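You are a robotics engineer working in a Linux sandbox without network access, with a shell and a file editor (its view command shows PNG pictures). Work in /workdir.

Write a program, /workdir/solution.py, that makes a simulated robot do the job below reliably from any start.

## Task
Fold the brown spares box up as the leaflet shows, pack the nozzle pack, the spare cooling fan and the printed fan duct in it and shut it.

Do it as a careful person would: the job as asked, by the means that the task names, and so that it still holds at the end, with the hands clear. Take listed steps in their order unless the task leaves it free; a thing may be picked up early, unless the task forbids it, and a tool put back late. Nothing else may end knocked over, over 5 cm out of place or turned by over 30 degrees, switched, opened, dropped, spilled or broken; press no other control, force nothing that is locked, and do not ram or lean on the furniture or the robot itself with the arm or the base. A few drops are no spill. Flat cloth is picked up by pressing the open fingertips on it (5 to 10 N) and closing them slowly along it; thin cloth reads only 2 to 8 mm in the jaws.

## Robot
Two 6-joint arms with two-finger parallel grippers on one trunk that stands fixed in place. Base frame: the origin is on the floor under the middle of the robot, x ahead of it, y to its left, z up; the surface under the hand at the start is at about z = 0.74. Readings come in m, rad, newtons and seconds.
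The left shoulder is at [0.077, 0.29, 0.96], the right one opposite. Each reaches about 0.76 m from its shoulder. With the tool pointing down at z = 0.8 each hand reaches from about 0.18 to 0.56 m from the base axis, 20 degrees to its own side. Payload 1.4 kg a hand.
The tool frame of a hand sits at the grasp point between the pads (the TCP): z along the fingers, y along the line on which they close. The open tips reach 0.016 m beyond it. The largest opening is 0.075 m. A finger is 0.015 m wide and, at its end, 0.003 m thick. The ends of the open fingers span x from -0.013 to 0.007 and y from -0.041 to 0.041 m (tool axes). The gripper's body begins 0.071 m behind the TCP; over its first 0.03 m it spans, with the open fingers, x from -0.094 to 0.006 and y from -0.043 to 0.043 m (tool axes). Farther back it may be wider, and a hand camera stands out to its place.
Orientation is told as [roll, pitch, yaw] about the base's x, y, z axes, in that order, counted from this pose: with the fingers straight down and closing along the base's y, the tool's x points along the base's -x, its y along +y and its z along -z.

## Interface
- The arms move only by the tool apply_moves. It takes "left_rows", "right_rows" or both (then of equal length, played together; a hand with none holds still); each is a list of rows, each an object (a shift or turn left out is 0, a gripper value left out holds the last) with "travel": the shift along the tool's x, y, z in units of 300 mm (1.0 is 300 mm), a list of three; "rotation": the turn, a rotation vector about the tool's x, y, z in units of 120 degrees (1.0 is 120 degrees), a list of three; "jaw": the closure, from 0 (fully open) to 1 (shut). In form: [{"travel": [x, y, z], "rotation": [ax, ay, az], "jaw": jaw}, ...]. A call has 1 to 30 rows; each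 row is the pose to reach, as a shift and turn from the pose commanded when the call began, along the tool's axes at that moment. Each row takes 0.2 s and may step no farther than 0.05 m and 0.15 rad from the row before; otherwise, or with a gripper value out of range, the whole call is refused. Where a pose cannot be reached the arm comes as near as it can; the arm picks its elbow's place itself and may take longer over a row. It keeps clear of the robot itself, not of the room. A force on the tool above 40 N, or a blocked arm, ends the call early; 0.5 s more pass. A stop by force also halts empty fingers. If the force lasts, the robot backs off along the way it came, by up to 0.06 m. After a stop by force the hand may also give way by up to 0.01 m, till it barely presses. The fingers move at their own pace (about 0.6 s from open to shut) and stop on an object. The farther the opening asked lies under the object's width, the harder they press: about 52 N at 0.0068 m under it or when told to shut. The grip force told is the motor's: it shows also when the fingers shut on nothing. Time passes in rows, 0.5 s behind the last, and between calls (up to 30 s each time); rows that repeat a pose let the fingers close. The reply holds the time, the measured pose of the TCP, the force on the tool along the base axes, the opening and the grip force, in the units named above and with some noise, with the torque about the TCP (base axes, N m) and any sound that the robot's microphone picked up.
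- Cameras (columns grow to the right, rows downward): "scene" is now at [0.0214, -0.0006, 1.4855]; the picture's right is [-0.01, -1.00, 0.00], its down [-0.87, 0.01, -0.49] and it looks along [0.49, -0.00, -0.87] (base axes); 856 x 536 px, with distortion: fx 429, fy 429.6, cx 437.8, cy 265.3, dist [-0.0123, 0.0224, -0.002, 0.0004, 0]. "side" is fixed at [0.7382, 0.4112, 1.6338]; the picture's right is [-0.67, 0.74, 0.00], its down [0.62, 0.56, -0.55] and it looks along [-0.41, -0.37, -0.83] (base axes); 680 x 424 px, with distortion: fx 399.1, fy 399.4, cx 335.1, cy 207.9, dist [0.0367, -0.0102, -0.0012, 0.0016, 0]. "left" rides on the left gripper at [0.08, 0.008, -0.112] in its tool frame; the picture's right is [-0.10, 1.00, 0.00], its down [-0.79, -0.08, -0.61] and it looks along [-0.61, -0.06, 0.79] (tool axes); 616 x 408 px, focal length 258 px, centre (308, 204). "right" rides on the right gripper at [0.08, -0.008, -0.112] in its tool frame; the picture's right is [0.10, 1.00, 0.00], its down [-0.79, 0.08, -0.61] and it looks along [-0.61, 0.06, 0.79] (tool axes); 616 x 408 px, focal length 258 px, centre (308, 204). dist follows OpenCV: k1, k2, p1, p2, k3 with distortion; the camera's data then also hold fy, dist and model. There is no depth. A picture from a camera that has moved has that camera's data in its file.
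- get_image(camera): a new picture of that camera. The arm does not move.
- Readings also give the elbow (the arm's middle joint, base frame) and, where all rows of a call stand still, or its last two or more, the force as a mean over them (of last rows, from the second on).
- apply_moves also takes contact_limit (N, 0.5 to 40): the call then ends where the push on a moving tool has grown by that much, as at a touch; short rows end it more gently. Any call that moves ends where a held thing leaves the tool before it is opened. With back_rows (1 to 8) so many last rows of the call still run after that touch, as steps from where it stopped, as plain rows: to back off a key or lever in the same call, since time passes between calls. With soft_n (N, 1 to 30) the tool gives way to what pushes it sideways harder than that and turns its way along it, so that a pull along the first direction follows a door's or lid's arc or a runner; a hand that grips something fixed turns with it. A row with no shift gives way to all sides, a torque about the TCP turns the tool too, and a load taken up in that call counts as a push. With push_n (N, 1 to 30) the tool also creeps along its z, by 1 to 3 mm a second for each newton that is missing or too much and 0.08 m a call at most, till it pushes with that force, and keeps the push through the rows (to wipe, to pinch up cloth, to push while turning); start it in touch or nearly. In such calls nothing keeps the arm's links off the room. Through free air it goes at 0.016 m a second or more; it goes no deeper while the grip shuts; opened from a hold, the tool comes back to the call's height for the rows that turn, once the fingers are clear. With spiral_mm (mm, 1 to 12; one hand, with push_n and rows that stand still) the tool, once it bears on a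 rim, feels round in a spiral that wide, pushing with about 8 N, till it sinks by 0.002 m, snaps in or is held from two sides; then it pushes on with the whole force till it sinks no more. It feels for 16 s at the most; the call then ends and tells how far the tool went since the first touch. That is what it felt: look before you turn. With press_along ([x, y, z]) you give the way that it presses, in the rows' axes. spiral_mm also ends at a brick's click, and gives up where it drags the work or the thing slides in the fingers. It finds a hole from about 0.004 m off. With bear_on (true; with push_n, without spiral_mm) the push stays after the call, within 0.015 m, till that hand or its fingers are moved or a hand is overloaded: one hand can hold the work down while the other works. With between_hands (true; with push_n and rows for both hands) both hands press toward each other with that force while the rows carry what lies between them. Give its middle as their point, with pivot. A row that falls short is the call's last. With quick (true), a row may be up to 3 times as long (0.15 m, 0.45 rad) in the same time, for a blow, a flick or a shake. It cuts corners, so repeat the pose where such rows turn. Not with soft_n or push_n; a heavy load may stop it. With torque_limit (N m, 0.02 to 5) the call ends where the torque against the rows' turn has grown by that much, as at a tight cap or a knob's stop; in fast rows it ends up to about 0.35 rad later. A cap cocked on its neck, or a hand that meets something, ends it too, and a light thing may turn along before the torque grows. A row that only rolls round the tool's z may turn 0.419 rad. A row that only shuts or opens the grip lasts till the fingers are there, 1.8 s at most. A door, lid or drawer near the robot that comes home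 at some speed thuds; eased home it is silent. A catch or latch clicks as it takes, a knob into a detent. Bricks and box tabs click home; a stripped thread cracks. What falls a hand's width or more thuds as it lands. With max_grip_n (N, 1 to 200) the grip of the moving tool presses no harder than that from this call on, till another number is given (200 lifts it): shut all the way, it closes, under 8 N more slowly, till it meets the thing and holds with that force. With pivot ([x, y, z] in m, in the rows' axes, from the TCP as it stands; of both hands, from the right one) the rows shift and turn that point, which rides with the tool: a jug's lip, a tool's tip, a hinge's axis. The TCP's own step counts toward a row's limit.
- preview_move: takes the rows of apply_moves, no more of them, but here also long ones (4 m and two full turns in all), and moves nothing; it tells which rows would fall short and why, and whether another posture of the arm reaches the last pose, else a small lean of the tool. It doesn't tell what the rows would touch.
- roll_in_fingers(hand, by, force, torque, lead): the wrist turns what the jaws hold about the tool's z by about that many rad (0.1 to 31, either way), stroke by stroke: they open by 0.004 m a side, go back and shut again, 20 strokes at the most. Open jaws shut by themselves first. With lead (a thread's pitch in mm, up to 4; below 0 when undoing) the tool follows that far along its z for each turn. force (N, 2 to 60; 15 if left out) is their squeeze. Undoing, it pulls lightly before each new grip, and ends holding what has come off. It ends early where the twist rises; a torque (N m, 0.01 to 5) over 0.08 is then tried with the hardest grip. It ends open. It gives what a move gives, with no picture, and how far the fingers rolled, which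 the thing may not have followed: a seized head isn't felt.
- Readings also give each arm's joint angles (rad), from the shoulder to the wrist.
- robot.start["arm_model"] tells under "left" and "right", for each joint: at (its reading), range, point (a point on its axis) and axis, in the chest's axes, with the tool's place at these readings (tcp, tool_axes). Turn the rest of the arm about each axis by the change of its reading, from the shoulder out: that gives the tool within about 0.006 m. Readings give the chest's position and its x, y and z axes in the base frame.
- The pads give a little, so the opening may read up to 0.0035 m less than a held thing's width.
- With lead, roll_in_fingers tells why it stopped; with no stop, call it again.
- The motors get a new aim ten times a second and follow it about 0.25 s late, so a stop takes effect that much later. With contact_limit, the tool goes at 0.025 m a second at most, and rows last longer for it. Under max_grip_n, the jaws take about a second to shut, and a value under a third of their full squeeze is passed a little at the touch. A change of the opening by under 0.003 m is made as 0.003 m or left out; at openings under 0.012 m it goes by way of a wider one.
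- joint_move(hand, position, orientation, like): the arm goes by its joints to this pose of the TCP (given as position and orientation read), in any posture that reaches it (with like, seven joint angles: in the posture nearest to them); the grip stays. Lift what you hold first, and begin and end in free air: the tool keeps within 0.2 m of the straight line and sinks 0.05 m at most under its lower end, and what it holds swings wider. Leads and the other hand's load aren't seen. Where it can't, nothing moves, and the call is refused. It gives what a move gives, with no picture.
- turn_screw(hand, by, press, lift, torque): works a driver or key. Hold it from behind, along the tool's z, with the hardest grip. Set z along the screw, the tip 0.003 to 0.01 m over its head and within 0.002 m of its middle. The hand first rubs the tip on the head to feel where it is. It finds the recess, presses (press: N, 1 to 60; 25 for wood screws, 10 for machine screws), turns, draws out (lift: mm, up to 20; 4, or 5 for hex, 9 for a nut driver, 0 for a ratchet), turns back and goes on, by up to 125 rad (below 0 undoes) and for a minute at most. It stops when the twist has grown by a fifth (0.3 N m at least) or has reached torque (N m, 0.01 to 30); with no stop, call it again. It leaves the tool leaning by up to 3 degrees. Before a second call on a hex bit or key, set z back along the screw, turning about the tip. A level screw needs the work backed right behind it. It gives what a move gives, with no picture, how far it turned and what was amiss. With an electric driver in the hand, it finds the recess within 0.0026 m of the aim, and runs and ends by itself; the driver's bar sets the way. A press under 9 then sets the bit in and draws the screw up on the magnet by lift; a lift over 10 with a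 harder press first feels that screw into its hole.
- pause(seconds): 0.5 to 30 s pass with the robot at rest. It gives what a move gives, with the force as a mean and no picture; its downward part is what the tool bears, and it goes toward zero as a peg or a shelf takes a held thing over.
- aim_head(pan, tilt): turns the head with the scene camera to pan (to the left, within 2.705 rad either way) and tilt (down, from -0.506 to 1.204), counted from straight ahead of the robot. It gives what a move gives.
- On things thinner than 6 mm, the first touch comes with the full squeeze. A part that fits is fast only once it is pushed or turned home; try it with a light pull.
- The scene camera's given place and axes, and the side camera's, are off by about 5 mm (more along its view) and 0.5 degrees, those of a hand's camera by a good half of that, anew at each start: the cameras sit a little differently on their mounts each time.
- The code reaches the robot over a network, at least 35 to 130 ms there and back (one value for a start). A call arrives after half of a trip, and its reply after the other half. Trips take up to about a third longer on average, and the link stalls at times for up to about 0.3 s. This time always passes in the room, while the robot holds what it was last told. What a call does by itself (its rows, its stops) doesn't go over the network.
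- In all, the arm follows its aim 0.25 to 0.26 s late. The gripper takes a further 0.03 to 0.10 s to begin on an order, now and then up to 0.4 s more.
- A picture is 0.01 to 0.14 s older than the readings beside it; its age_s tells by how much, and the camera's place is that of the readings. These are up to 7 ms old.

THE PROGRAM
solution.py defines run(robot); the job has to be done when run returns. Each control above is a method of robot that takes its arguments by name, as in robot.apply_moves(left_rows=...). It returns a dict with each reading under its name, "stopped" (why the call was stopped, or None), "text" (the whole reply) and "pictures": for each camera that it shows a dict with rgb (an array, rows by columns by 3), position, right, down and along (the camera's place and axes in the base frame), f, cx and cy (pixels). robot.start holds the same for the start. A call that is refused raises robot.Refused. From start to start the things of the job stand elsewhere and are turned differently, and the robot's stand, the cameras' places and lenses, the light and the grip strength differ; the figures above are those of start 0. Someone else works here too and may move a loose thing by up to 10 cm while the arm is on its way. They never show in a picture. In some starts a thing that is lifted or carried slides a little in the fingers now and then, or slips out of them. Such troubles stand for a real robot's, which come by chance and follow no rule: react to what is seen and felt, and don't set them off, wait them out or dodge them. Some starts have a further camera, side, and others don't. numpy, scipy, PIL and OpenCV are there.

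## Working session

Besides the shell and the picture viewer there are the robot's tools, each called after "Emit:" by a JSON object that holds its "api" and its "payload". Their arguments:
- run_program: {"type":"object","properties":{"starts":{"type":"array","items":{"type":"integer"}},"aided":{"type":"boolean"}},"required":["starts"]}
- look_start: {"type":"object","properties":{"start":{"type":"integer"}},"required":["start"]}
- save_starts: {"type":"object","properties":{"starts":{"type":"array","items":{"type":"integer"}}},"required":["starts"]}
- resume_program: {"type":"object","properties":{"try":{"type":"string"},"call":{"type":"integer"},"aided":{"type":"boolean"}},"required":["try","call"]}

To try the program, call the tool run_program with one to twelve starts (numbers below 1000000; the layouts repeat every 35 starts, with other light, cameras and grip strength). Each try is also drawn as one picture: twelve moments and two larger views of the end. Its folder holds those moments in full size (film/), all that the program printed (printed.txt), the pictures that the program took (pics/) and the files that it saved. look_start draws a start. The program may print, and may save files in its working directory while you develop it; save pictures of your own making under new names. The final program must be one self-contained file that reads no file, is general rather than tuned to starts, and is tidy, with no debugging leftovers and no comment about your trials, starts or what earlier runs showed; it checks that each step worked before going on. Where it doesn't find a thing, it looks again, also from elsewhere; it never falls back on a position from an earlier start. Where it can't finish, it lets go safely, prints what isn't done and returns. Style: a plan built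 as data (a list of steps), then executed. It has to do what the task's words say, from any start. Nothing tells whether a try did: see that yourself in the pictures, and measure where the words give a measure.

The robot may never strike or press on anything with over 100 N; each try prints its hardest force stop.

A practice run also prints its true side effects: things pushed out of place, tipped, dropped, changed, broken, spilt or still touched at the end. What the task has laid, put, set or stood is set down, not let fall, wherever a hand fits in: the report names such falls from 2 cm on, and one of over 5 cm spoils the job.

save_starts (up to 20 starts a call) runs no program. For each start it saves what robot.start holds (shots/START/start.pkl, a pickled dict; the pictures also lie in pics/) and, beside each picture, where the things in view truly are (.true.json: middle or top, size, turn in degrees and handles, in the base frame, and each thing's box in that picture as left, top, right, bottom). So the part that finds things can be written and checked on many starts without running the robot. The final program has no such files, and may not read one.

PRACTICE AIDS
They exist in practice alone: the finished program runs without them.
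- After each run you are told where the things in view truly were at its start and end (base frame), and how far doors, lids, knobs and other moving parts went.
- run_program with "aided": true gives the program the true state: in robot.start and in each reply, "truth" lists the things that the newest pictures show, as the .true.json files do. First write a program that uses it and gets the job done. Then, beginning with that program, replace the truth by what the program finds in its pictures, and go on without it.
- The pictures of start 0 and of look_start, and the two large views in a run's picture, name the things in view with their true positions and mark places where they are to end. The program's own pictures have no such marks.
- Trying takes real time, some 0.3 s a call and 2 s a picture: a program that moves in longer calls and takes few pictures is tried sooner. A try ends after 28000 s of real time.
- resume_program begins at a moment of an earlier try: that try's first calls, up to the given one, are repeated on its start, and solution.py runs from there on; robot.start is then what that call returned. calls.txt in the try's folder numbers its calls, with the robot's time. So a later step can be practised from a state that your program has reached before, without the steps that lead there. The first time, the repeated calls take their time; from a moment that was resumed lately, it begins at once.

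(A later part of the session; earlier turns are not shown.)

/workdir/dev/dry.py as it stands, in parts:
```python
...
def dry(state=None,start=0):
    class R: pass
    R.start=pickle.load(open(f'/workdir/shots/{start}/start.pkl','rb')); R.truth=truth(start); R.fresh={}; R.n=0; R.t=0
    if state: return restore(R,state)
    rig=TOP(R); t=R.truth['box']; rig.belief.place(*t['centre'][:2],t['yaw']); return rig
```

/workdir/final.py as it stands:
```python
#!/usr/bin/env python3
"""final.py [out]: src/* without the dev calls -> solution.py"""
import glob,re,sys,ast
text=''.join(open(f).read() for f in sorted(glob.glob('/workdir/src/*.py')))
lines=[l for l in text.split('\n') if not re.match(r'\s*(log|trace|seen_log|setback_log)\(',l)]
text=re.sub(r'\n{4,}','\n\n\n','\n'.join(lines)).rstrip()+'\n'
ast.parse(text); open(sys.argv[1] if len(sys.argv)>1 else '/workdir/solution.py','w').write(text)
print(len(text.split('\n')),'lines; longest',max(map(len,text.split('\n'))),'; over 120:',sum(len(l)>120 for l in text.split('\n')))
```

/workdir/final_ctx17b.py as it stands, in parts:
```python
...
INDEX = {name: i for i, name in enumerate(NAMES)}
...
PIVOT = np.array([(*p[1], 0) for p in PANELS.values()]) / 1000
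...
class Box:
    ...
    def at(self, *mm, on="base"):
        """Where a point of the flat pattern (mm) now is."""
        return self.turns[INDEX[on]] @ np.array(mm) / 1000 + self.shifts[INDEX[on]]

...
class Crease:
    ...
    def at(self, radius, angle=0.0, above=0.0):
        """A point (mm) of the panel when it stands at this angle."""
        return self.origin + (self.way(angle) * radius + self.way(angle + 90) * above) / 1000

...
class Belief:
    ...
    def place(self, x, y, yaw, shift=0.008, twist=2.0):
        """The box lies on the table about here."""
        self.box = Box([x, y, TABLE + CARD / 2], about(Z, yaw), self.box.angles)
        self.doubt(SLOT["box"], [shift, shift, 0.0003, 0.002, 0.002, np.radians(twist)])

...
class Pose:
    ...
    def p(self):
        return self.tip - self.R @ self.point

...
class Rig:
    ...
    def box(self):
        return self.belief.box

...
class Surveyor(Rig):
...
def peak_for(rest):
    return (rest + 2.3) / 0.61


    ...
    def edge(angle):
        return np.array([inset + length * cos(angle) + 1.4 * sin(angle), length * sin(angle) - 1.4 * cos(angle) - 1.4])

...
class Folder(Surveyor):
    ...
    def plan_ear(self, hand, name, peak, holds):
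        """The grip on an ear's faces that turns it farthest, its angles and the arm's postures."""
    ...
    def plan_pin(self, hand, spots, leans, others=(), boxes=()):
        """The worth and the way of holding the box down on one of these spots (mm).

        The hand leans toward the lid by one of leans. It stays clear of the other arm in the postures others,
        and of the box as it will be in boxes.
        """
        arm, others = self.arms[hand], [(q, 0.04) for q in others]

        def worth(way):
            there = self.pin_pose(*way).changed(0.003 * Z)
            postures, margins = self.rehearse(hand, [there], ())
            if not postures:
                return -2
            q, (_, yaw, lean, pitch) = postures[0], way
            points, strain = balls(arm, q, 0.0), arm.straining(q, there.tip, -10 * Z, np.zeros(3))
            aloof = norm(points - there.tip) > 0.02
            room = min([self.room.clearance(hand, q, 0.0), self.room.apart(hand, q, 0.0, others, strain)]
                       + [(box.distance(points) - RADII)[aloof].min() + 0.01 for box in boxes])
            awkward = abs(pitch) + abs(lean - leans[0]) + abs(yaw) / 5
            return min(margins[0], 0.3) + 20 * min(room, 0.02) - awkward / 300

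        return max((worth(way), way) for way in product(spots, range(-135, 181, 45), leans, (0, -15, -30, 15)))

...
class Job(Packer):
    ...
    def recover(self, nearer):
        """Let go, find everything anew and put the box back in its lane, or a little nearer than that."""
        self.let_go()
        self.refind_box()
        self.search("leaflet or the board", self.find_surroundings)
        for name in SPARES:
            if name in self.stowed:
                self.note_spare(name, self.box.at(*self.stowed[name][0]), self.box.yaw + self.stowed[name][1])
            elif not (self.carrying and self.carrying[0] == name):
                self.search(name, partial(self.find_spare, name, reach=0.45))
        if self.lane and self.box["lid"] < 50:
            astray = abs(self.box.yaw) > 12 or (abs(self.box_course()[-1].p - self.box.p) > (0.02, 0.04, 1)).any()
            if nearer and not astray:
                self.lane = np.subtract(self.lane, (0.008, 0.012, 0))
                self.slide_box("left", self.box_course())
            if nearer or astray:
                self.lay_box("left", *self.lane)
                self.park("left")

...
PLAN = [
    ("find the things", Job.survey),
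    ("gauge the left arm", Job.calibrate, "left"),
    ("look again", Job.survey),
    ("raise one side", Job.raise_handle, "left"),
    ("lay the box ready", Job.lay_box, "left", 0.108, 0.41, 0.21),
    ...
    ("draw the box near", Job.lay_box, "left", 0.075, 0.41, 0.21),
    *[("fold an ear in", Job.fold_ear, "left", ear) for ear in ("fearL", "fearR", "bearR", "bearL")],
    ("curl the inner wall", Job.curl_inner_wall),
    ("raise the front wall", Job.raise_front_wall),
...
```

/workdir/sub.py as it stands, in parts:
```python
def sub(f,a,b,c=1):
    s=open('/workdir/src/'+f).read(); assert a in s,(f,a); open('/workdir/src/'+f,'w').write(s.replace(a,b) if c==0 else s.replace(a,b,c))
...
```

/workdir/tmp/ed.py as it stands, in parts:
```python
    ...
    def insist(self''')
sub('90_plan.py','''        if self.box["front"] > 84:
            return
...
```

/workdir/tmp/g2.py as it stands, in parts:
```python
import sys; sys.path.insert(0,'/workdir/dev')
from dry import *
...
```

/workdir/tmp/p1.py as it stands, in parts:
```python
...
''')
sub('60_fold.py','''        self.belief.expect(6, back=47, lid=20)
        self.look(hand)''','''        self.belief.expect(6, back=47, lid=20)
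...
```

View /workdir/tmp/ends.png

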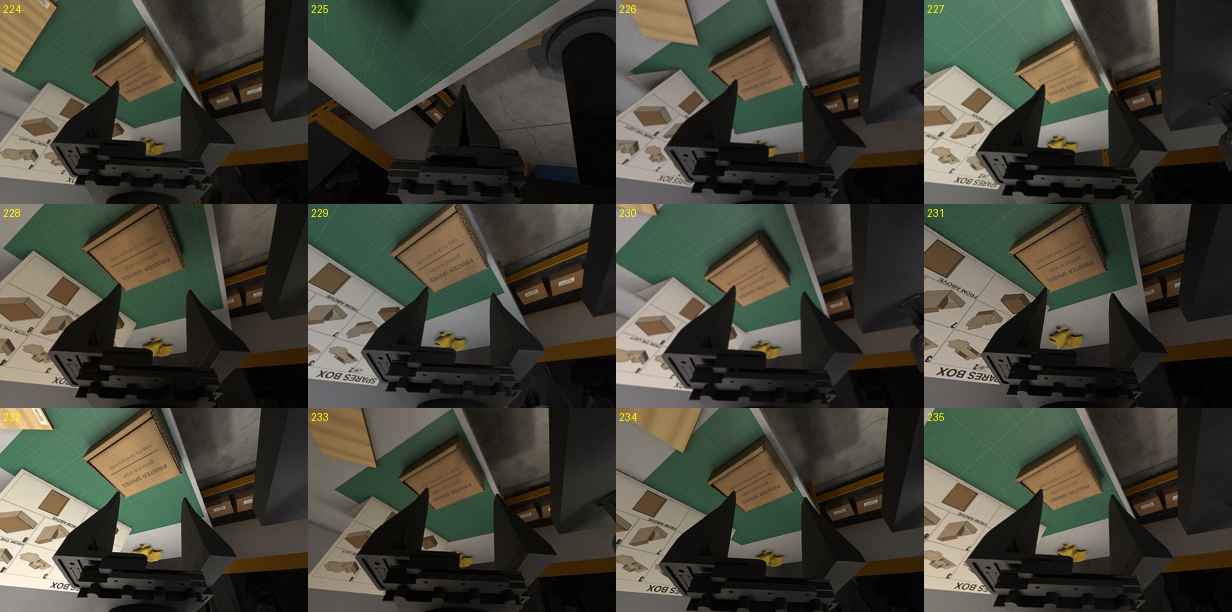

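```bash
cd /workdir && cat > tmp/p.py <<'E'
from sub import *
sub('60_fold.py','''        """The worth and the way of holding the box down on one of these spots (mm).
''','''        """The worth and the way of holding the box down on one of these spots (mm), moved in from the table's edge.
''')
sub('60_fold.py','''        arm, others = self.arms[hand], [(q, 0.04) for q in others]
''','''        arm, others = self.arms[hand], [(q, 0.04) for q in others]
        spots = [(x + 1000 * max(0, self.table_edge + 0.025 - self.box.at(x, y, z)[0]), y, z) for x, y, z in spots]
''')
sub('90_plan.py','''np.subtract(self.lane, (0.008, 0.012, 0))''','''np.maximum(np.subtract(self.lane, (0.008, 0.012, 0)), 0.06)''')
E
PYTHONPATH=. python3 tmp/p.py; ./build.sh exp/e8.py && cat > tmp/d1.py <<'E'
import sys; sys.path.insert(0,'/workdir/dev')
from dry import *
from multiprocessing import Pool
E=[k for k,s in enumerate(PLAN) if s[0].startswith('fold an ear')][0]
def one(run):
    sol.log=lambda *a:None
    out=run+' '
    try:
        for k,ear,dx in ((0,"fearL",0),(1,"fearR",0),(1,"fearR",-0.015),(2,"bearR",-0.015)):
                rig=dry(f'{run}:{E+k-1}',0)
                rig.belief.place(rig.box.p[0]+dx,rig.box.p[1],rig.box.yaw)
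                if not k: out+=f'edge {rig.table_edge:.3f} box {rig.box.p[0]:.3f} {rig.box.p[1]:.3f} |'
                sx=np.sign(PIVOT[INDEX[ear],0]); holds=[(-sx * 55, -92, 1.4), (-sx * 72, -100, 1.4)], (-35, -45, -20)
                grip,angles,post=rig.plan_ear('left',ear,peak_for(92),holds)
                w,way=rig.plan_pin('right',*holds,post[::3])
                out+=f' {ear} {w:.2f} x{way[0][0]:.0f} {way[1:]} a{angles[-1]:.0f}|'
    except Exception as e: out+=repr(e)
    return out
runs='099_start142 094_start119 094_start120 097_start124 097_start129'.split()
with Pool(3) as p:
    for o in p.imap(one,runs): print(o,flush=True)
E
time OMP_NUM_THREADS=1 python3 tmp/d1.py; cp final_ctx17b.py solution.py
```

```text
099_start142 edge 0.351 box 0.424 0.215 | fearL 0.31 x72 (90, -45, 0) a155| fearR 0.28 x-51 (135, -45, 15) a155| fearR 0.06 x-36 (135, -45, 15) a155| bearR 0.65 x-35 (0, -20, 0) a155|
094_start119 edge 0.351 box 0.419 0.212 | fearL 0.45 x55 (45, -35, 0) a155| fearR 0.24 x-50 (135, -35, 15) a155| fearR -0.03 x-35 (135, -45, 15) a155| bearR 0.61 x-34 (135, -35, 0) a155|
094_start120 edge 0.351 box 0.436 0.213 | fearL 0.38 x55 (45, -35, -15) a155| fearR 0.32 x-55 (135, -45, 15) a155| fearR 0.08 x-42 (135, -45, 15) a155| bearR 0.65 x-44 (0, -20, 0) a155|
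097_start124 edge 0.339 box 0.411 0.213 | fearL 0.44 x55 (45, -35, 0) a155| fearR 0.30 x-52 (135, -45, 15) a155| fearR 0.06 x-37 (135, -45, 15) a155| bearR 0.65 x-34 (0, -20, 0) a155|
097_start129 edge 0.343 box 0.428 0.212 | fearL 0.27 x55 (45, -35, -15) a155| fearR 0.42 x-61 (135, -45, 15) a155| fearR 0.20 x-46 (135, -45, 15) a155| bearR 0.65 x-47 (45, -35, 0) a155|
real	1m14.366s
user	2m23.045s
sys	0m0.083s
```

```bash
cd /workdir && cat > tmp/p.py <<'E'
from sub import *
sub('60_fold.py','self.table_edge + 0.025 - self.box.at','self.table_edge + 0.022 - self.box.at')
sub('90_plan.py','''    *[("fold an ear in", Job.fold_ear, "left", ear) for ear in ("fearL", "fearR", "bearR", "bearL")],
''','''    ("fold the near front ear in", Job.fold_ear, "left", "fearL"),
    ("set the box back from the table's edge", Job.lay_box, "left", 0.09, 0.41, 0.21),
    ("fold the far front ear in", Job.fold_ear, "left", "fearR"),
    ("fold the far back ear in", Job.fold_ear, "left", "bearR"),
    ("fold the near back ear in", Job.fold_ear, "left", "bearL"),
''')
E
PYTHONPATH=. python3 tmp/p.py; ./build.sh exp/e8.py && sed -i "s/^E=.*/E=11/; s/for k,ear,dx in .*/for k,ear,dx in ((1,'fearR',0.012),(1,'fearR',0.027),(2,'bearR',0.027),(3,'bearL',0.012),(3,'bearL',0.027)):/; s/ {way\[1:\]}//" tmp/d1.py; time OMP_NUM_THREADS=1 python3 tmp/d1.py; cp final_ctx17b.py solution.py
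```

```text
099_start142  fearR 0.46 x-66 a155| fearR 0.54 x-72 a155| bearR 0.65 x-55 a155| bearL 0.61 x55 a155| bearL 0.61 x55 a155|
094_start119  fearR 0.45 x-65 a155| fearR 0.55 x-72 a155| bearR 0.67 x-55 a155| bearL 0.61 x55 a155| bearL 0.61 x55 a155|
094_start120  fearR 0.52 x-71 a155| fearR 0.53 x-72 a155| bearR 0.65 x-55 a155| bearL 0.61 x55 a155| bearL 0.61 x55 a155|
097_start124  fearR 0.45 x-67 a155| fearR 0.51 x-72 a155| bearR 0.65 x-55 a155| bearL 0.64 x55 a155| bearL 0.61 x55 a155|
097_start129  fearR 0.55 x-72 a155| fearR 0.55 x-72 a155| bearR 0.67 x-55 a155| bearL 0.61 x55 a155| bearL 0.61 x55 a155|
real	1m42.254s
user	3m20.136s
sys	0m0.083s
```

```bash
cd /workdir && ./final.py && python3 tmp/unused.py; cp solution.py final_ctx17c.py; rm -rf src_ctx17c; cp -r src src_ctx17c
```

```text
2459 lines; longest 120 ; over 120: 0
def run 2451
undefined set()
```

Emit:
{"api": "run_program", "payload": {"starts": [236,237,238,239,240,241,247,251,259,260,264,269]}}

```text
start 236: the program ran to its end; ended at 1400 s after 479 calls; force stops 1, the hardest at 40 N; side effects: none; picture: runs/116_start236/film.png
truly, at the start (base frame, m): brown spares box middle [0.466, 0.157, 0.741], turned 19.0 degrees; nozzle pack middle [0.549, -0.159, 0.758], turned -63.0 degrees; brown spares box inside top [0.465, 0.159, 0.743], turned 19.0 degrees; spare cooling fan middle [0.398, -0.236, 0.759], turned -63.0 degrees; printed fan duct middle [0.474, -0.198, 0.759], turned -63.0 degrees; brown spares box left side middle [0.36, 0.122, 0.741], turned to -0.0 degrees (shut 90.0, open 0.0); brown spares box left front ear middle [0.391, 0.032, 0.741], turned to -0.0 degrees (shut 90.0, open 0.0); brown spares box left back ear middle [0.331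, 0.21, 0.741], turned to 0.0 degrees (shut 90.0, open 0.0); brown spares box front wall middle [0.496, 0.068, 0.741], turned to -0.0 degrees (shut 90.0, open 0.0); brown spares box back wall middle [0.436, 0.246, 0.741], turned to -0.0 degrees (shut 90.0, open 0.0); brown spares box left lid wing middle [0.311, 0.301, 0.741], turned to 0.0 degrees (shut 90.0, open 0.0); brown spares box wall top middle [0.505, 0.042, 0.741], turned to -0.0 degrees (shut 90.0, open 0.0); brown spares box inner wall middle [0.513, 0.016, 0.741], turned to 0.0 degrees (shut 90.0, open 0.0); brown spares box lid middle [0.407, 0.33, 0.741], turned to 0.0 degrees (shut 90.0, open 0.0); spares order board middle [0.469, -0.2, 0.744], turned -63.0 degrees; brown spares box right side middle [0.571, 0.193, 0.741], turned to -0.0 degrees (shut 90.0, open 0.0)
truly, at the end (base frame, m): brown spares box middle [0.398, 0.143, 0.741], turned 3.0 degrees; nozzle pack middle [0.398, 0.11, 0.752], turned 4.0 degrees; brown spares box inside top [0.397, 0.144, 0.743], turned 3.0 degrees; spare cooling fan middle [0.429, 0.17, 0.753], turned 3.0 degrees; printed fan duct middle [0.364, 0.177, 0.753], turned 94.0 degrees; brown spares box left back ear middle [0.335, 0.205, 0.766], turned to 89.4 degrees (shut 90.0, open 0.0); brown spares box back wall middle [0.394, 0.213, 0.766], turned to 87.6 degrees (shut 90.0, open 0.0); brown spares box right back ear middle [0.453, 0.212, 0.766], turned to 89.4 degrees (shut 90.0, open 0.0); brown spares box lid middle [0.397, 0.15, 0.788], turned to 94.4 degrees (shut 90.0, open 0.0); spares order board middle [0.471, -0.2, 0.744], turned -63.0 degrees; brown spares box left lid wing middle [0.318, 0.143, 0.77], turned to 98.2 degrees (shut 90.0, open 0.0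); brown spares box left side middle [0.311, 0.138, 0.766], turned to 89.8 degrees (shut 90.0, open 0.0); brown spares box right lid wing middle [0.476, 0.152, 0.77], turned to 99.4 degrees (shut 90.0, open 0.0); brown spares box right side middle [0.484, 0.148, 0.766], turned to 89.8 degrees (shut 90.0, open 0.0)
truly, parts that move: brown spares box left side turns from 90 (shut) to 0 (open) degrees: -0 at the start, -0 to 140.7 on the way, 89.8 at the end; brown spares box left front ear turns from 90 (shut) to 0 (open) degrees: -0 at the start, -12.8 to 154.2 on the way, 89.6 at the end; brown spares box left back ear turns from 90 (shut) to 0 (open) degrees: 0 at the start, -12.8 to 154.4 on the way, 89.4 at the end; brown spares box front wall turns from 90 (shut) to 0 (open) degrees: -0 at the start, -0.3 to 90.7 on the way, 89.4 at the end; brown spares box back wall turns from 90 (shut) to 0 (open) degrees: -0 at the start, -1.8 to 90.6 on the way, 87.6 at the end; brown spares box left lid wing turns from 90 (shut) to 0 (open) degrees: 0 at the start, 0 to 168.8 on the way, 98.2 at the end; brown spares box wall top turns from 90 (shut) to 0 (open) degrees: -0 at the start, -0.1 to 90.3 on the way, 88.3 at the end; brown spares box inner wall turns from 90 (shut) to 0 (open) degrees: 0 at the start, 0 to 154.8 on the way, 90.9 at the end
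The box is folded, packed and shut.

start 237: the program ran to its end; ended at 1518 s after 518 calls; force stops 0; side effects: none; picture: runs/116_start237/film.png
truly, at the start (base frame, m): brown spares box middle [0.46, 0.197, 0.741], turned 7.0 degrees; nozzle pack middle [0.676, -0.128, 0.758], turned -105.0 degrees; brown spares box inside top [0.46, 0.199, 0.743], turned 7.0 degrees; spare cooling fan middle [0.511, -0.086, 0.759], turned -105.0 degrees; printed fan duct middle [0.593, -0.107, 0.759], turned -105.0 degrees; brown spares box left side middle [0.35, 0.184, 0.741], turned to -0.0 degrees (shut 90.0, open 0.0); brown spares box left front ear middle [0.361, 0.09, 0.741], turned to -0.0 degrees (shut 90.0, open 0.0); brown spares box left back ear middle [0.339, 0.277, 0.741], turned to 0.0 degrees (shut 90.0, open 0.0); brown spares box front wall middle [0.471, 0.104, 0.741], turned to -0.0 degrees (shut 90.0, open 0.0); brown spares box back wall middle [0.449, 0.29, 0.741], turned to -0.0 degrees (shut 90.0, open 0.0); brown spares box wall top middle [0.475, 0.076, 0.741], turned to -0.0 degrees (shut 90.0, open 0.0); brown spares box inner wall middle [0.478, 0.049, 0.741], turned to 0.0 degrees (shut 90.0, open 0.0); brown spares box left lid wing middle [0.339, 0.369, 0.741], turned to 0.0 degrees (shut 90.0, open 0.0); brown spares box right side middle [0.571, 0.21, 0.741], turned to -0.0 degrees (shut 90.0, open 0.0); brown spares box lid middle [0.439, 0.378, 0.741], turned to -0.0 degrees (shut 90.0, open 0.0); brown spares box right front ear middle [0.582, 0.116, 0.741], turned to -0.0 degrees (shut 90.0, open 0.0)
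truly, at the end (base frame, m): brown spares box middle [0.377, 0.128, 0.741], turned 6.0 degrees; nozzle pack middle [0.382, 0.095, 0.752], turned 6.0 degrees; brown spares box inside top [0.377, 0.13, 0.743], turned 6.0 degrees; spare cooling fan middle [0.405, 0.171, 0.753], turned 6.0 degrees; printed fan duct middle [0.345, 0.159, 0.753], turned -84.0 degrees; brown spares box back wall middle [0.369, 0.198, 0.766], turned to 87.5 degrees (shut 90.0, open 0.0); brown spares box left back ear middle [0.311, 0.186, 0.766], turned to 90.6 degrees (shut 90.0, open 0.0); brown spares box right back ear middle [0.429, 0.2, 0.766], turned to 90.5 degrees (shut 90.0, open 0.0); brown spares box lid middle [0.376, 0.135, 0.79], turned to 92.5 degrees (shut 90.0, open 0.0); brown spares box left lid wing middle [0.298, 0.123, 0.772], turned to 99.3 degrees (shut 90.0, open 0.0); brown spares box right lid wing middle [0.455, 0.141, 0.772], turned to 100.5 degrees (shut 90.0, open 0.0); brown spares box left side middle [0.291, 0.118, 0.766], turned to 89.7 degrees (shut 90.0, open 0.0); brown spares box right side middle [0.463, 0.137, 0.766], turned to 89.7 degrees (shut 90.0, open 0.0)
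truly, parts that move: brown spares box left side turns from 90 (shut) to 0 (open) degrees: -0 at the start, -0 to 140.7 on the way, 89.7 at the end; brown spares box left front ear turns from 90 (shut) to 0 (open) degrees: -0 at the start, -13.5 to 154.6 on the way, 89.6 at the end; brown spares box left back ear turns from 90 (shut) to 0 (open) degrees: 0 at the start, -13.5 to 154.4 on the way, 90.6 at the end; brown spares box front wall turns from 90 (shut) to 0 (open) degrees: -0 at the start, -0.3 to 91 on the way, 89.4 at the end; brown spares box back wall turns from 90 (shut) to 0 (open) degrees: -0 at the start, -1 to 90.6 on the way, 87.5 at the end; brown spares box wall top turns from 90 (shut) to 0 (open) degrees: -0 at the start, -0.2 to 90.9 on the way, 89.1 at the end; brown spares box inner wall turns from 90 (shut) to 0 (open) degrees: 0 at the start, 0 to 155 on the way, 90.1 at the end; brown spares box left lid wing turns from 90 (shut) to 0 (open) degrees: 0 at the start, 0 to 167.2 on the way, 99.3 at the end
The box is folded, packed and shut.

start 238: the program ran to its end; ended at 1455 s after 500 calls; force stops 0; side effects: none; picture: runs/116_start238/film.png
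truly, at the start (base frame, m): brown spares box middle [0.435, 0.151, 0.741], turned 26.0 degrees; nozzle pack middle [0.376, -0.196, 0.758], turned 86.0 degrees; brown spares box inside top [0.434, 0.153, 0.743], turned 26.0 degrees; spare cooling fan middle [0.546, -0.207, 0.759], turned 86.0 degrees; printed fan duct middle [0.461, -0.201, 0.759], turned 86.0 degrees; spares order board middle [0.466, -0.202, 0.744], turned 86.0 degrees; brown spares box left side middle [0.335, 0.102, 0.741], turned to -0.0 degrees (shut 90.0, open 0.0); brown spares box left back ear middle [0.294, 0.186, 0.741], turned to 0.0 degrees (shut 90.0, open 0.0); brown spares box back wall middle [0.394, 0.235, 0.741], turned to -0.0 degrees (shut 90.0, open 0.0); brown spares box left front ear middle [0.376, 0.017, 0.741], turned to -0.0 degrees (shut 90.0, open 0.0); brown spares box left lid wing middle [0.263, 0.274, 0.741], turned to 0.0 degrees (shut 90.0, open 0.0); brown spares box front wall middle [0.476, 0.067, 0.741], turned to -0.0 degrees (shut 90.0, open 0.0); brown spares box lid middle [0.355, 0.315, 0.741], turned to 0.0 degrees (shut 90.0, open 0.0); brown spares box wall top middle [0.488, 0.042, 0.741], turned to -0.0 degrees (shut 90.0, open 0.0); brown spares box inner wall middle [0.5, 0.017, 0.741], turned to 0.0 degrees (shut 90.0, open 0.0); brown spares box right side middle [0.535, 0.2, 0.741], turned to -0.0 degrees (shut 90.0, open 0.0)
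truly, at the end (base frame, m): brown spares box middle [0.387, 0.139, 0.741], turned 4.0 degrees; nozzle pack middle [0.39, 0.118, 0.752], turned -175.0 degrees; brown spares box inside top [0.387, 0.141, 0.743], turned 4.0 degrees; spare cooling fan middle [0.416, 0.181, 0.753], turned -176.0 degrees; printed fan duct middle [0.355, 0.178, 0.753], turned -178.0 degrees; brown spares box back wall middle [0.382, 0.209, 0.766], turned to 87.7 degrees (shut 90.0, open 0.0); brown spares box left back ear middle [0.323, 0.2, 0.766], turned to 89.6 degrees (shut 90.0, open 0.0); brown spares box right back ear middle [0.441, 0.209, 0.766], turned to 89.4 degrees (shut 90.0, open 0.0); spares order board middle [0.466, -0.201, 0.744], turned 86.0 degrees; brown spares box lid middle [0.386, 0.146, 0.787], turned to 95.3 degrees (shut 90.0, open 0.0); brown spares box left lid wing middle [0.307, 0.138, 0.769], turned to 99.0 degrees (shut 90.0, open 0.0); brown spares box left side middle [0.3, 0.133, 0.766], turned to 89.8 degrees (shut 90.0, open 0.0); brown spares box right lid wing middle [0.465, 0.15, 0.769], turned to 98.8 degrees (shut 90.0, open 0.0); yellow towel middle [0.675, 0.639, 0.765], its own corners [[0.705, 0.739, 0.748], [0.605, 0.658, 0.741], [0.649, 0.518, 0.743], [0.724, 0.686, 0.755]], 20% lying open; brown spares box right side middle [0.473, 0.145, 0.766], turned to 89.8 degrees (shut 90.0, open 0.0)
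truly, parts that move: brown spares box left side turns from 90 (shut) to 0 (open) degrees: -0 at the start, -0 to 145.9 on the way, 89.8 at the end; brown spares box left back ear turns from 90 (shut) to 0 (open) degrees: 0 at the start, -22.4 to 154.4 on the way, 89.6 at the end; brown spares box back wall turns from 90 (shut) to 0 (open) degrees: -0 at the start, -1.4 to 90.6 on the way, 87.7 at the end; brown spares box left front ear turns from 90 (shut) to 0 (open) degrees: -0 at the start, -22.1 to 154 on the way, 89.6 at the end; brown spares box left lid wing turns from 90 (shut) to 0 (open) degrees: 0 at the start, 0 to 167.2 on the way, 99 at the end; brown spares box front wall turns from 90 (shut) to 0 (open) degrees: -0 at the start, -0.1 to 90.7 on the way, 89.5 at the end; brown spares box lid turns from 90 (shut) to 0 (open) degrees: 0 at the start, -0.1 to 95.3 on the way, 95.3 at the end; brown spares box wall top turns from 90 (shut) to 0 (open) degrees: -0 at the start, -0 to 85.1 on the way, 83.2 at the end
The box is folded, packed and shut.

start 239: the program ran to its end; ended at 1538 s after 527 calls; force stops 0; side effects: none; picture: runs/116_start239/film.png
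truly, at the start (base frame, m): brown spares box middle [0.464, 0.156, 0.741], turned -14.0 degrees; nozzle pack middle [0.598, -0.188, 0.758], turned -83.0 degrees; brown spares box inside top [0.465, 0.158, 0.743], turned -14.0 degrees; spare cooling fan middle [0.43, -0.209, 0.759], turned -83.0 degrees; printed fan duct middle [0.514, -0.198, 0.759], turned -83.0 degrees; brown spares box left front ear middle [0.333, 0.091, 0.741], turned to -0.0 degrees (shut 90.0, open 0.0); brown spares box left side middle [0.357, 0.183, 0.741], turned to -0.0 degrees (shut 90.0, open 0.0); brown spares box front wall middle [0.441, 0.065, 0.741], turned to -0.0 degrees (shut 90.0, open 0.0); brown spares box wall top middle [0.434, 0.038, 0.741], turned to -0.0 degrees (shut 90.0, open 0.0); brown spares box inner wall middle [0.428, 0.011, 0.741], turned to -0.0 degrees (shut 90.0, open 0.0); brown spares box left back ear middle [0.38, 0.274, 0.741], turned to 0.0 degrees (shut 90.0, open 0.0); brown spares box back wall middle [0.487, 0.247, 0.741], turned to -0.0 degrees (shut 90.0, open 0.0); brown spares box right front ear middle [0.549, 0.037, 0.741], turned to -0.0 degrees (shut 90.0, open 0.0); brown spares box left lid wing middle [0.413, 0.36, 0.741], turned to 0.0 degrees (shut 90.0, open 0.0); brown spares box right side middle [0.572, 0.129, 0.741], turned to -0.0 degrees (shut 90.0, open 0.0); brown spares box lid middle [0.509, 0.333, 0.741], turned to 0.0 degrees (shut 90.0, open 0.0)
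truly, at the end (base frame, m): brown spares box middle [0.404, 0.144, 0.741], turned 2.0 degrees; nozzle pack middle [0.403, 0.113, 0.752], turned -1.0 degrees; brown spares box inside top [0.404, 0.145, 0.743], turned 2.0 degrees; spare cooling fan middle [0.436, 0.177, 0.753], turned 1.0 degrees; printed fan duct middle [0.373, 0.174, 0.75], turned 90.0 degrees; brown spares box left back ear middle [0.342, 0.208, 0.766], turned to 89.5 degrees (shut 90.0, open 0.0); brown spares box back wall middle [0.401, 0.214, 0.766], turned to 87.7 degrees (shut 90.0, open 0.0); brown spares box right back ear middle [0.461, 0.211, 0.766], turned to 89.5 degrees (shut 90.0, open 0.0); brown spares box lid middle [0.403, 0.151, 0.787], turned to 95.2 degrees (shut 90.0, open 0.0); brown spares box left lid wing middle [0.325, 0.146, 0.769], turned to 99.6 degrees (shut 90.0, open 0.0); brown spares box left side middle [0.317, 0.141, 0.766], turned to 89.7 degrees (shut 90.0, open 0.0); spares order board middle [0.511, -0.198, 0.744], turned -83.0 degrees; brown spares box right lid wing middle [0.482, 0.151, 0.769], turned to 100.1 degrees (shut 90.0, open 0.0); brown spares box right side middle [0.49, 0.146, 0.766], turned to 89.7 degrees (shut 90.0, open 0.0)
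truly, parts that move: brown spares box left front ear turns from 90 (shut) to 0 (open) degrees: -0 at the start, -23.9 to 150.2 on the way, 89.6 at the end; brown spares box left side turns from 90 (shut) to 0 (open) degrees: -0 at the start, -0 to 146.6 on the way, 89.7 at the end; brown spares box front wall turns from 90 (shut) to 0 (open) degrees: -0 at the start, -0.5 to 90.6 on the way, 89.4 at the end; brown spares box wall top turns from 90 (shut) to 0 (open) degrees: -0 at the start, -0.4 to 89.5 on the way, 87.6 at the end; brown spares box inner wall turns from 90 (shut) to 0 (open) degrees: -0 at the start, -0 to 154.4 on the way, 91.5 at the end; brown spares box left back ear turns from 90 (shut) to 0 (open) degrees: 0 at the start, -24.2 to 154.3 on the way, 89.5 at the end; brown spares box back wall turns from 90 (shut) to 0 (open) degrees: -0 at the start, -1 to 90.6 on the way, 87.7 at the end; brown spares box right front ear turns from 90 (shut) to 0 (open) degrees: -0 at the start, -25.5 to 154.4 on the way, 89.6 at the end
pack the fan duct: the fingers have missed the fan duct
pack the fan duct: stopped in row 11 (right hand): the held thing left the tool; the commanded pose is now the measured one
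The box is folded, packed and shut.

start 240: the program ran to its end; ended at 1557 s after 553 calls; force stops 0; side effects: none; picture: runs/116_start240/film.png
truly, at the start (base frame, m): brown spares box middle [0.406, 0.064, 0.741], turned -8.0 degrees; nozzle pack middle [0.528, -0.223, 0.758], turned -38.0 degrees; brown spares box inside top [0.406, 0.066, 0.743], turned -8.0 degrees; spare cooling fan middle [0.424, -0.357, 0.759], turned -38.0 degrees; printed fan duct middle [0.476, -0.29, 0.759], turned -38.0 degrees; brown spares box left front ear middle [0.283, -0.014, 0.741], turned to -0.0 degrees (shut 90.0, open 0.0); brown spares box left side middle [0.295, 0.08, 0.741], turned to -0.0 degrees (shut 90.0, open 0.0); brown spares box front wall middle [0.393, -0.029, 0.741], turned to -0.0 degrees (shut 90.0, open 0.0); brown spares box wall top middle [0.389, -0.056, 0.741], turned to -0.0 degrees (shut 90.0, open 0.0); brown spares box inner wall middle [0.385, -0.083, 0.741], turned to 0.0 degrees (shut 90.0, open 0.0); brown spares box left back ear middle [0.308, 0.172, 0.741], turned to 0.0 degrees (shut 90.0, open 0.0); brown spares box back wall middle [0.418, 0.157, 0.741], turned to -0.0 degrees (shut 90.0, open 0.0); brown spares box right front ear middle [0.503, -0.045, 0.741], turned to -0.0 degrees (shut 90.0, open 0.0); brown spares box right side middle [0.516, 0.049, 0.741], turned to -0.0 degrees (shut 90.0, open 0.0); brown spares box left lid wing middle [0.332, 0.262, 0.741], turned to 0.0 degrees (shut 90.0, open 0.0); brown spares box lid middle [0.431, 0.245, 0.741], turned to -0.0 degrees (shut 90.0, open 0.0)
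truly, at the end (base frame, m): brown spares box middle [0.394, 0.138, 0.741], turned 5.0 degrees; nozzle pack middle [0.397, 0.111, 0.752], turned 6.0 degrees; brown spares box inside top [0.394, 0.14, 0.743], turned 5.0 degrees; spare cooling fan middle [0.423, 0.181, 0.753], turned 94.0 degrees; printed fan duct middle [0.359, 0.173, 0.753], turned 94.0 degrees; spares order board middle [0.473, -0.294, 0.744], turned -38.0 degrees; brown spares box back wall middle [0.387, 0.208, 0.766], turned to 87.6 degrees (shut 90.0, open 0.0); brown spares box left back ear middle [0.329, 0.199, 0.766], turned to 89.6 degrees (shut 90.0, open 0.0); brown spares box right back ear middle [0.447, 0.21, 0.766], turned to 89.4 degrees (shut 90.0, open 0.0); brown spares box lid middle [0.393, 0.145, 0.788], turned to 94.9 degrees (shut 90.0, open 0.0); yellow towel middle [0.675, 0.589, 0.765], its own corners [[0.705, 0.689, 0.748], [0.605, 0.608, 0.741], [0.649, 0.468, 0.743], [0.724, 0.636, 0.755]], 20% lying open; brown spares box left lid wing middle [0.315, 0.136, 0.769], turned to 99.2 degrees (shut 90.0, open 0.0); brown spares box left side middle [0.308, 0.13, 0.766], turned to 89.7 degrees (shut 90.0, open 0.0); brown spares box right lid wing middle [0.472, 0.15, 0.769], turned to 100.7 degrees (shut 90.0, open 0.0); brown spares box right side middle [0.48, 0.146, 0.766], turned to 89.7 degrees (shut 90.0, open 0.0)
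truly, parts that move: brown spares box left front ear turns from 90 (shut) to 0 (open) degrees: -0 at the start, -27.9 to 154.8 on the way, 89.6 at the end; brown spares box left side turns from 90 (shut) to 0 (open) degrees: -0 at the start, -0 to 146.6 on the way, 89.7 at the end; brown spares box front wall turns from 90 (shut) to 0 (open) degrees: -0 at the start, -5.3 to 91.5 on the way, 89.4 at the end; brown spares box wall top turns from 90 (shut) to 0 (open) degrees: -0 at the start, -0 to 90.1 on the way, 86.7 at the end; brown spares box inner wall turns from 90 (shut) to 0 (open) degrees: 0 at the start, 0 to 154.8 on the way, 92.4 at the end; brown spares box left back ear turns from 90 (shut) to 0 (open) degrees: 0 at the start, -27.9 to 154.5 on the way, 89.6 at the end; brown spares box back wall turns from 90 (shut) to 0 (open) degrees: -0 at the start, -1.1 to 90.6 on the way, 87.6 at the end; brown spares box right front ear turns from 90 (shut) to 0 (open) degrees: -0 at the start, -41.8 to 154.3 on the way, 89.6 at the end
The box is folded, packed and shut.

start 241: the program ran to its end; ended at 1471 s after 516 calls; force stops 0; side effects: none; picture: runs/116_start241/film.png
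truly, at the start (base frame, m): brown spares box middle [0.395, 0.177, 0.741], turned 17.0 degrees; nozzle pack middle [0.395, -0.153, 0.758], turned 105.0 degrees; brown spares box inside top [0.395, 0.179, 0.743], turned 17.0 degrees; spare cooling fan middle [0.559, -0.11, 0.759], turned 105.0 degrees; printed fan duct middle [0.477, -0.132, 0.759], turned 105.0 degrees; brown spares box left side middle [0.289, 0.145, 0.741], turned to 0.0 degrees (shut 90.0, open 0.0); brown spares box front wall middle [0.422, 0.088, 0.741], turned to -0.0 degrees (shut 90.0, open 0.0); brown spares box back wall middle [0.368, 0.267, 0.741], turned to -0.0 degrees (shut 90.0, open 0.0); brown spares box left front ear middle [0.317, 0.054, 0.741], turned to -0.0 degrees (shut 90.0, open 0.0); brown spares box left back ear middle [0.262, 0.234, 0.741], turned to 0.0 degrees (shut 90.0, open 0.0); brown spares box wall top middle [0.431, 0.061, 0.741], turned to -0.0 degrees (shut 90.0, open 0.0); brown spares box inner wall middle [0.439, 0.035, 0.741], turned to -0.0 degrees (shut 90.0, open 0.0); brown spares box right side middle [0.501, 0.21, 0.741], turned to -0.0 degrees (shut 90.0, open 0.0); brown spares box right front ear middle [0.529, 0.119, 0.741], turned to -0.0 degrees (shut 90.0, open 0.0); brown spares box right back ear middle [0.474, 0.299, 0.741], turned to 0.0 degrees (shut 90.0, open 0.0); brown spares box lid middle [0.342, 0.352, 0.741], turned to 0.0 degrees (shut 90.0, open 0.0)
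truly, at the end (base frame, m): brown spares box middle [0.406, 0.149, 0.741], turned 0.0 degrees; nozzle pack middle [0.406, 0.126, 0.752], turned 180.0 degrees; brown spares box inside top [0.406, 0.151, 0.743], turned 0.0 degrees; spare cooling fan middle [0.439, 0.193, 0.753], turned 178.0 degrees; printed fan duct middle [0.375, 0.18, 0.753], turned -180.0 degrees; brown spares box left back ear middle [0.347, 0.215, 0.766], turned to 89.8 degrees (shut 90.0, open 0.0); brown spares box back wall middle [0.406, 0.219, 0.766], turned to 87.7 degrees (shut 90.0, open 0.0); brown spares box right back ear middle [0.465, 0.215, 0.766], turned to 89.8 degrees (shut 90.0, open 0.0); brown spares box lid middle [0.406, 0.156, 0.787], turned to 95.3 degrees (shut 90.0, open 0.0); brown spares box left lid wing middle [0.326, 0.154, 0.769], turned to 98.2 degrees (shut 90.0, open 0.0); brown spares box left side middle [0.319, 0.15, 0.766], turned to 89.8 degrees (shut 90.0, open 0.0); brown spares box right lid wing middle [0.485, 0.154, 0.769], turned to 100.4 degrees (shut 90.0, open 0.0); brown spares box right side middle [0.492, 0.149, 0.766], turned to 89.8 degrees (shut 90.0, open 0.0)
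truly, parts that move: brown spares box left side turns from 90 (shut) to 0 (open) degrees: 0 at the start, 0 to 142.2 on the way, 89.8 at the end; brown spares box front wall turns from 90 (shut) to 0 (open) degrees: -0 at the start, -0.1 to 91.1 on the way, 89.4 at the end; brown spares box back wall turns from 90 (shut) to 0 (open) degrees: -0 at the start, -1.1 to 90.6 on the way, 87.7 at the end; brown spares box left front ear turns from 90 (shut) to 0 (open) degrees: -0 at the start, -14.1 to 153.6 on the way, 89.6 at the end; brown spares box left back ear turns from 90 (shut) to 0 (open) degrees: 0 at the start, -14.1 to 154 on the way, 89.8 at the end; brown spares box wall top turns from 90 (shut) to 0 (open) degrees: -0 at the start, -0.1 to 92.3 on the way, 90.6 at the end; brown spares box inner wall turns from 90 (shut) to 0 (open) degrees: -0 at the start, -0 to 154.8 on the way, 88.5 at the end; brown spares box right side turns from 90 (shut) to 0 (open) degrees: -0 at the start, -0 to 145.8 on the way, 89.8 at the end
The box is folded, packed and shut.

start 247: the program ran to its end; ended at 1646 s after 543 calls; force stops 0; side effects: none; picture: runs/116_start247/film.png
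truly, at the start (base frame, m): brown spares box middle [0.508, 0.158, 0.741], turned 13.0 degrees; nozzle pack middle [0.513, -0.148, 0.758], turned 64.0 degrees; brown spares box inside top [0.507, 0.16, 0.743], turned 13.0 degrees; spare cooling fan middle [0.665, -0.223, 0.759], turned 64.0 degrees; printed fan duct middle [0.589, -0.186, 0.759], turned 64.0 degrees; brown spares box left side middle [0.399, 0.134, 0.741], turned to -0.0 degrees (shut 90.0, open 0.0); brown spares box left front ear middle [0.42, 0.041, 0.741], turned to -0.0 degrees (shut 90.0, open 0.0); brown spares box left back ear middle [0.379, 0.225, 0.741], turned to 0.0 degrees (shut 90.0, open 0.0); brown spares box left lid wing middle [0.369, 0.317, 0.741], turned to 0.0 degrees (shut 90.0, open 0.0); brown spares box front wall middle [0.528, 0.067, 0.741], turned to -0.0 degrees (shut 90.0, open 0.0); brown spares box back wall middle [0.487, 0.25, 0.741], turned to -0.0 degrees (shut 90.0, open 0.0); brown spares box wall top middle [0.534, 0.039, 0.741], turned to -0.0 degrees (shut 90.0, open 0.0); brown spares box inner wall middle [0.54, 0.013, 0.741], turned to -0.0 degrees (shut 90.0, open 0.0); spares order board middle [0.594, -0.188, 0.744], turned 64.0 degrees; brown spares box lid middle [0.468, 0.336, 0.741], turned to 0.0 degrees (shut 90.0, open 0.0)
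truly, at the end (base frame, m): brown spares box middle [0.45, 0.139, 0.741], turned 3.0 degrees; nozzle pack middle [0.453, 0.107, 0.752], turned -180.0 degrees; brown spares box inside top [0.45, 0.141, 0.743], turned 3.0 degrees; spare cooling fan middle [0.483, 0.171, 0.753], turned -177.0 degrees; printed fan duct middle [0.418, 0.177, 0.753], turned -175.0 degrees; brown spares box left back ear middle [0.387, 0.201, 0.766], turned to 89.9 degrees (shut 90.0, open 0.0); brown spares box back wall middle [0.446, 0.209, 0.766], turned to 87.7 degrees (shut 90.0, open 0.0); brown spares box right back ear middle [0.505, 0.208, 0.766], turned to 89.9 degrees (shut 90.0, open 0.0); brown spares box left lid wing middle [0.37, 0.14, 0.769], turned to 98.7 degrees (shut 90.0, open 0.0); brown spares box lid middle [0.449, 0.146, 0.787], turned to 95.2 degrees (shut 90.0, open 0.0); brown spares box left side middle [0.363, 0.134, 0.766], turned to 89.7 degrees (shut 90.0, open 0.0)
truly, parts that move: brown spares box left side turns from 90 (shut) to 0 (open) degrees: -0 at the start, -0 to 146.6 on the way, 89.7 at the end; brown spares box left front ear turns from 90 (shut) to 0 (open) degrees: -0 at the start, -27.9 to 149.7 on the way, 89.6 at the end; brown spares box left back ear turns from 90 (shut) to 0 (open) degrees: 0 at the start, -27.9 to 154.6 on the way, 89.9 at the end; brown spares box left lid wing turns from 90 (shut) to 0 (open) degrees: 0 at the start, 0 to 165.7 on the way, 98.7 at the end; brown spares box front wall turns from 90 (shut) to 0 (open) degrees: -0 at the start, -3.8 to 90.6 on the way, 89.4 at the end; brown spares box back wall turns from 90 (shut) to 0 (open) degrees: -0 at the start, -0.5 to 90.6 on the way, 87.7 at the end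; brown spares box wall top turns from 90 (shut) to 0 (open) degrees: -0 at the start, -5.5 to 89.7 on the way, 87.6 at the end; brown spares box inner wall turns from 90 (shut) to 0 (open) degrees: -0 at the start, -0 to 154.9 on the way, 91.6 at the end
fold the near front ear in: the box is not as it was thought to be
The box is folded, packed and shut.

start 251: the program ran to its end; ended at 1447 s after 491 calls; force stops 0; side effects: none; picture: runs/116_start251/film.png
truly, at the start (base frame, m): brown spares box middle [0.509, 0.134, 0.741], turned 7.0 degrees; nozzle pack middle [0.643, -0.327, 0.758], turned 151.0 degrees; brown spares box inside top [0.509, 0.135, 0.743], turned 7.0 degrees; spare cooling fan middle [0.726, -0.178, 0.759], turned 151.0 degrees; printed fan duct middle [0.684, -0.253, 0.759], turned 151.0 degrees; brown spares box left side middle [0.399, 0.12, 0.741], turned to -0.0 degrees (shut 90.0, open 0.0); brown spares box left front ear middle [0.411, 0.026, 0.741], turned to -0.0 degrees (shut 90.0, open 0.0); brown spares box left back ear middle [0.388, 0.213, 0.741], turned to 0.0 degrees (shut 90.0, open 0.0); brown spares box front wall middle [0.521, 0.041, 0.741], turned to -0.0 degrees (shut 90.0, open 0.0); brown spares box left lid wing middle [0.387, 0.305, 0.741], turned to 0.0 degrees (shut 90.0, open 0.0); brown spares box back wall middle [0.498, 0.227, 0.741], turned to -0.0 degrees (shut 90.0, open 0.0); brown spares box wall top middle [0.524, 0.013, 0.741], turned to -0.0 degrees (shut 90.0, open 0.0); brown spares box inner wall middle [0.528, -0.014, 0.741], turned to 0.0 degrees (shut 90.0, open 0.0); brown spares box lid middle [0.487, 0.315, 0.741], turned to -0.0 degrees (shut 90.0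, open 0.0); brown spares box right side middle [0.62, 0.147, 0.741], turned to -0.0 degrees (shut 90.0, open 0.0); brown spares box right front ear middle [0.631, 0.053, 0.741], turned to -0.0 degrees (shut 90.0, open 0.0)
truly, at the end (base frame, m): brown spares box middle [0.45, 0.138, 0.741], turned 0.0 degrees; nozzle pack middle [0.435, 0.12, 0.752], turned -180.0 degrees; brown spares box inside top [0.45, 0.139, 0.743], turned 0.0 degrees; spare cooling fan middle [0.482, 0.179, 0.753], turned -92.0 degrees; printed fan duct middle [0.421, 0.175, 0.753], turned -91.0 degrees; brown spares box left back ear middle [0.392, 0.204, 0.766], turned to 89.4 degrees (shut 90.0, open 0.0); brown spares box back wall middle [0.451, 0.208, 0.766], turned to 87.7 degrees (shut 90.0, open 0.0); brown spares box right back ear middle [0.51, 0.203, 0.766], turned to 89.4 degrees (shut 90.0, open 0.0); brown spares box left lid wing middle [0.371, 0.143, 0.769], turned to 99.6 degrees (shut 90.0, open 0.0); brown spares box left side middle [0.364, 0.138, 0.766], turned to 89.8 degrees (shut 90.0, open 0.0); brown spares box lid middle [0.45, 0.145, 0.787], turned to 95.3 degrees (shut 90.0, open 0.0)
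truly, parts that move: brown spares box left side turns from 90 (shut) to 0 (open) degrees: -0 at the start, -0 to 147.5 on the way, 89.8 at the end; brown spares box left front ear turns from 90 (shut) to 0 (open) degrees: -0 at the start, -26.7 to 151.5 on the way, 89.6 at the end; brown spares box left back ear turns from 90 (shut) to 0 (open) degrees: 0 at the start, -27.1 to 154.6 on the way, 89.4 at the end; brown spares box front wall turns from 90 (shut) to 0 (open) degrees: -0 at the start, -0.2 to 91 on the way, 89.4 at the end; brown spares box left lid wing turns from 90 (shut) to 0 (open) degrees: 0 at the start, 0 to 167.9 on the way, 99.6 at the end; brown spares box back wall turns from 90 (shut) to 0 (open) degrees: -0 at the start, -0.8 to 90.6 on the way, 87.7 at the end; brown spares box wall top turns from 90 (shut) to 0 (open) degrees: -0 at the start, -0.1 to 89.6 on the way, 87.8 at the end; brown spares box inner wall turns from 90 (shut) to 0 (open) degrees: 0 at the start, 0 to 154.4 on the way, 91.5 at the end
The box is folded, packed and shut.

start 259: the program ran to its end; ended at 1631 s after 545 calls; force stops 0; side effects: none; picture: runs/116_start259/film.png
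truly, at the start (base frame, m): brown spares box middle [0.494, 0.179, 0.741], turned -2.0 degrees; nozzle pack middle [0.726, -0.103, 0.758], turned -86.0 degrees; brown spares box inside top [0.494, 0.181, 0.743], turned -2.0 degrees; spare cooling fan middle [0.556, -0.114, 0.759], turned -86.0 degrees; printed fan duct middle [0.641, -0.109, 0.759], turned -86.0 degrees; brown spares box left side middle [0.383, 0.184, 0.741], turned to -0.0 degrees (shut 90.0, open 0.0); brown spares box left front ear middle [0.379, 0.089, 0.741], turned to -0.0 degrees (shut 90.0, open 0.0); brown spares box left back ear middle [0.387, 0.277, 0.741], turned to 0.0 degrees (shut 90.0, open 0.0); brown spares box front wall middle [0.49, 0.086, 0.741], turned to -0.0 degrees (shut 90.0, open 0.0); brown spares box wall top middle [0.489, 0.058, 0.741], turned to -0.0 degrees (shut 90.0, open 0.0); brown spares box back wall middle [0.498, 0.273, 0.741], turned to -0.0 degrees (shut 90.0, open 0.0); brown spares box inner wall middle [0.488, 0.03, 0.741], turned to 0.0 degrees (shut 90.0, open 0.0); brown spares box left lid wing middle [0.401, 0.368, 0.741], turned to 0.0 degrees (shut 90.0, open 0.0); brown spares box right side middle [0.605, 0.175, 0.741], turned to -0.0 degrees (shut 90.0, open 0.0); brown spares box lid middle [0.501, 0.361, 0.741], turned to -0.0 degrees (shut 90.0, open 0.0); brown spares box right front ear middle [0.601, 0.08, 0.741], turned to -0.0 degrees (shut 90.0, open 0.0)
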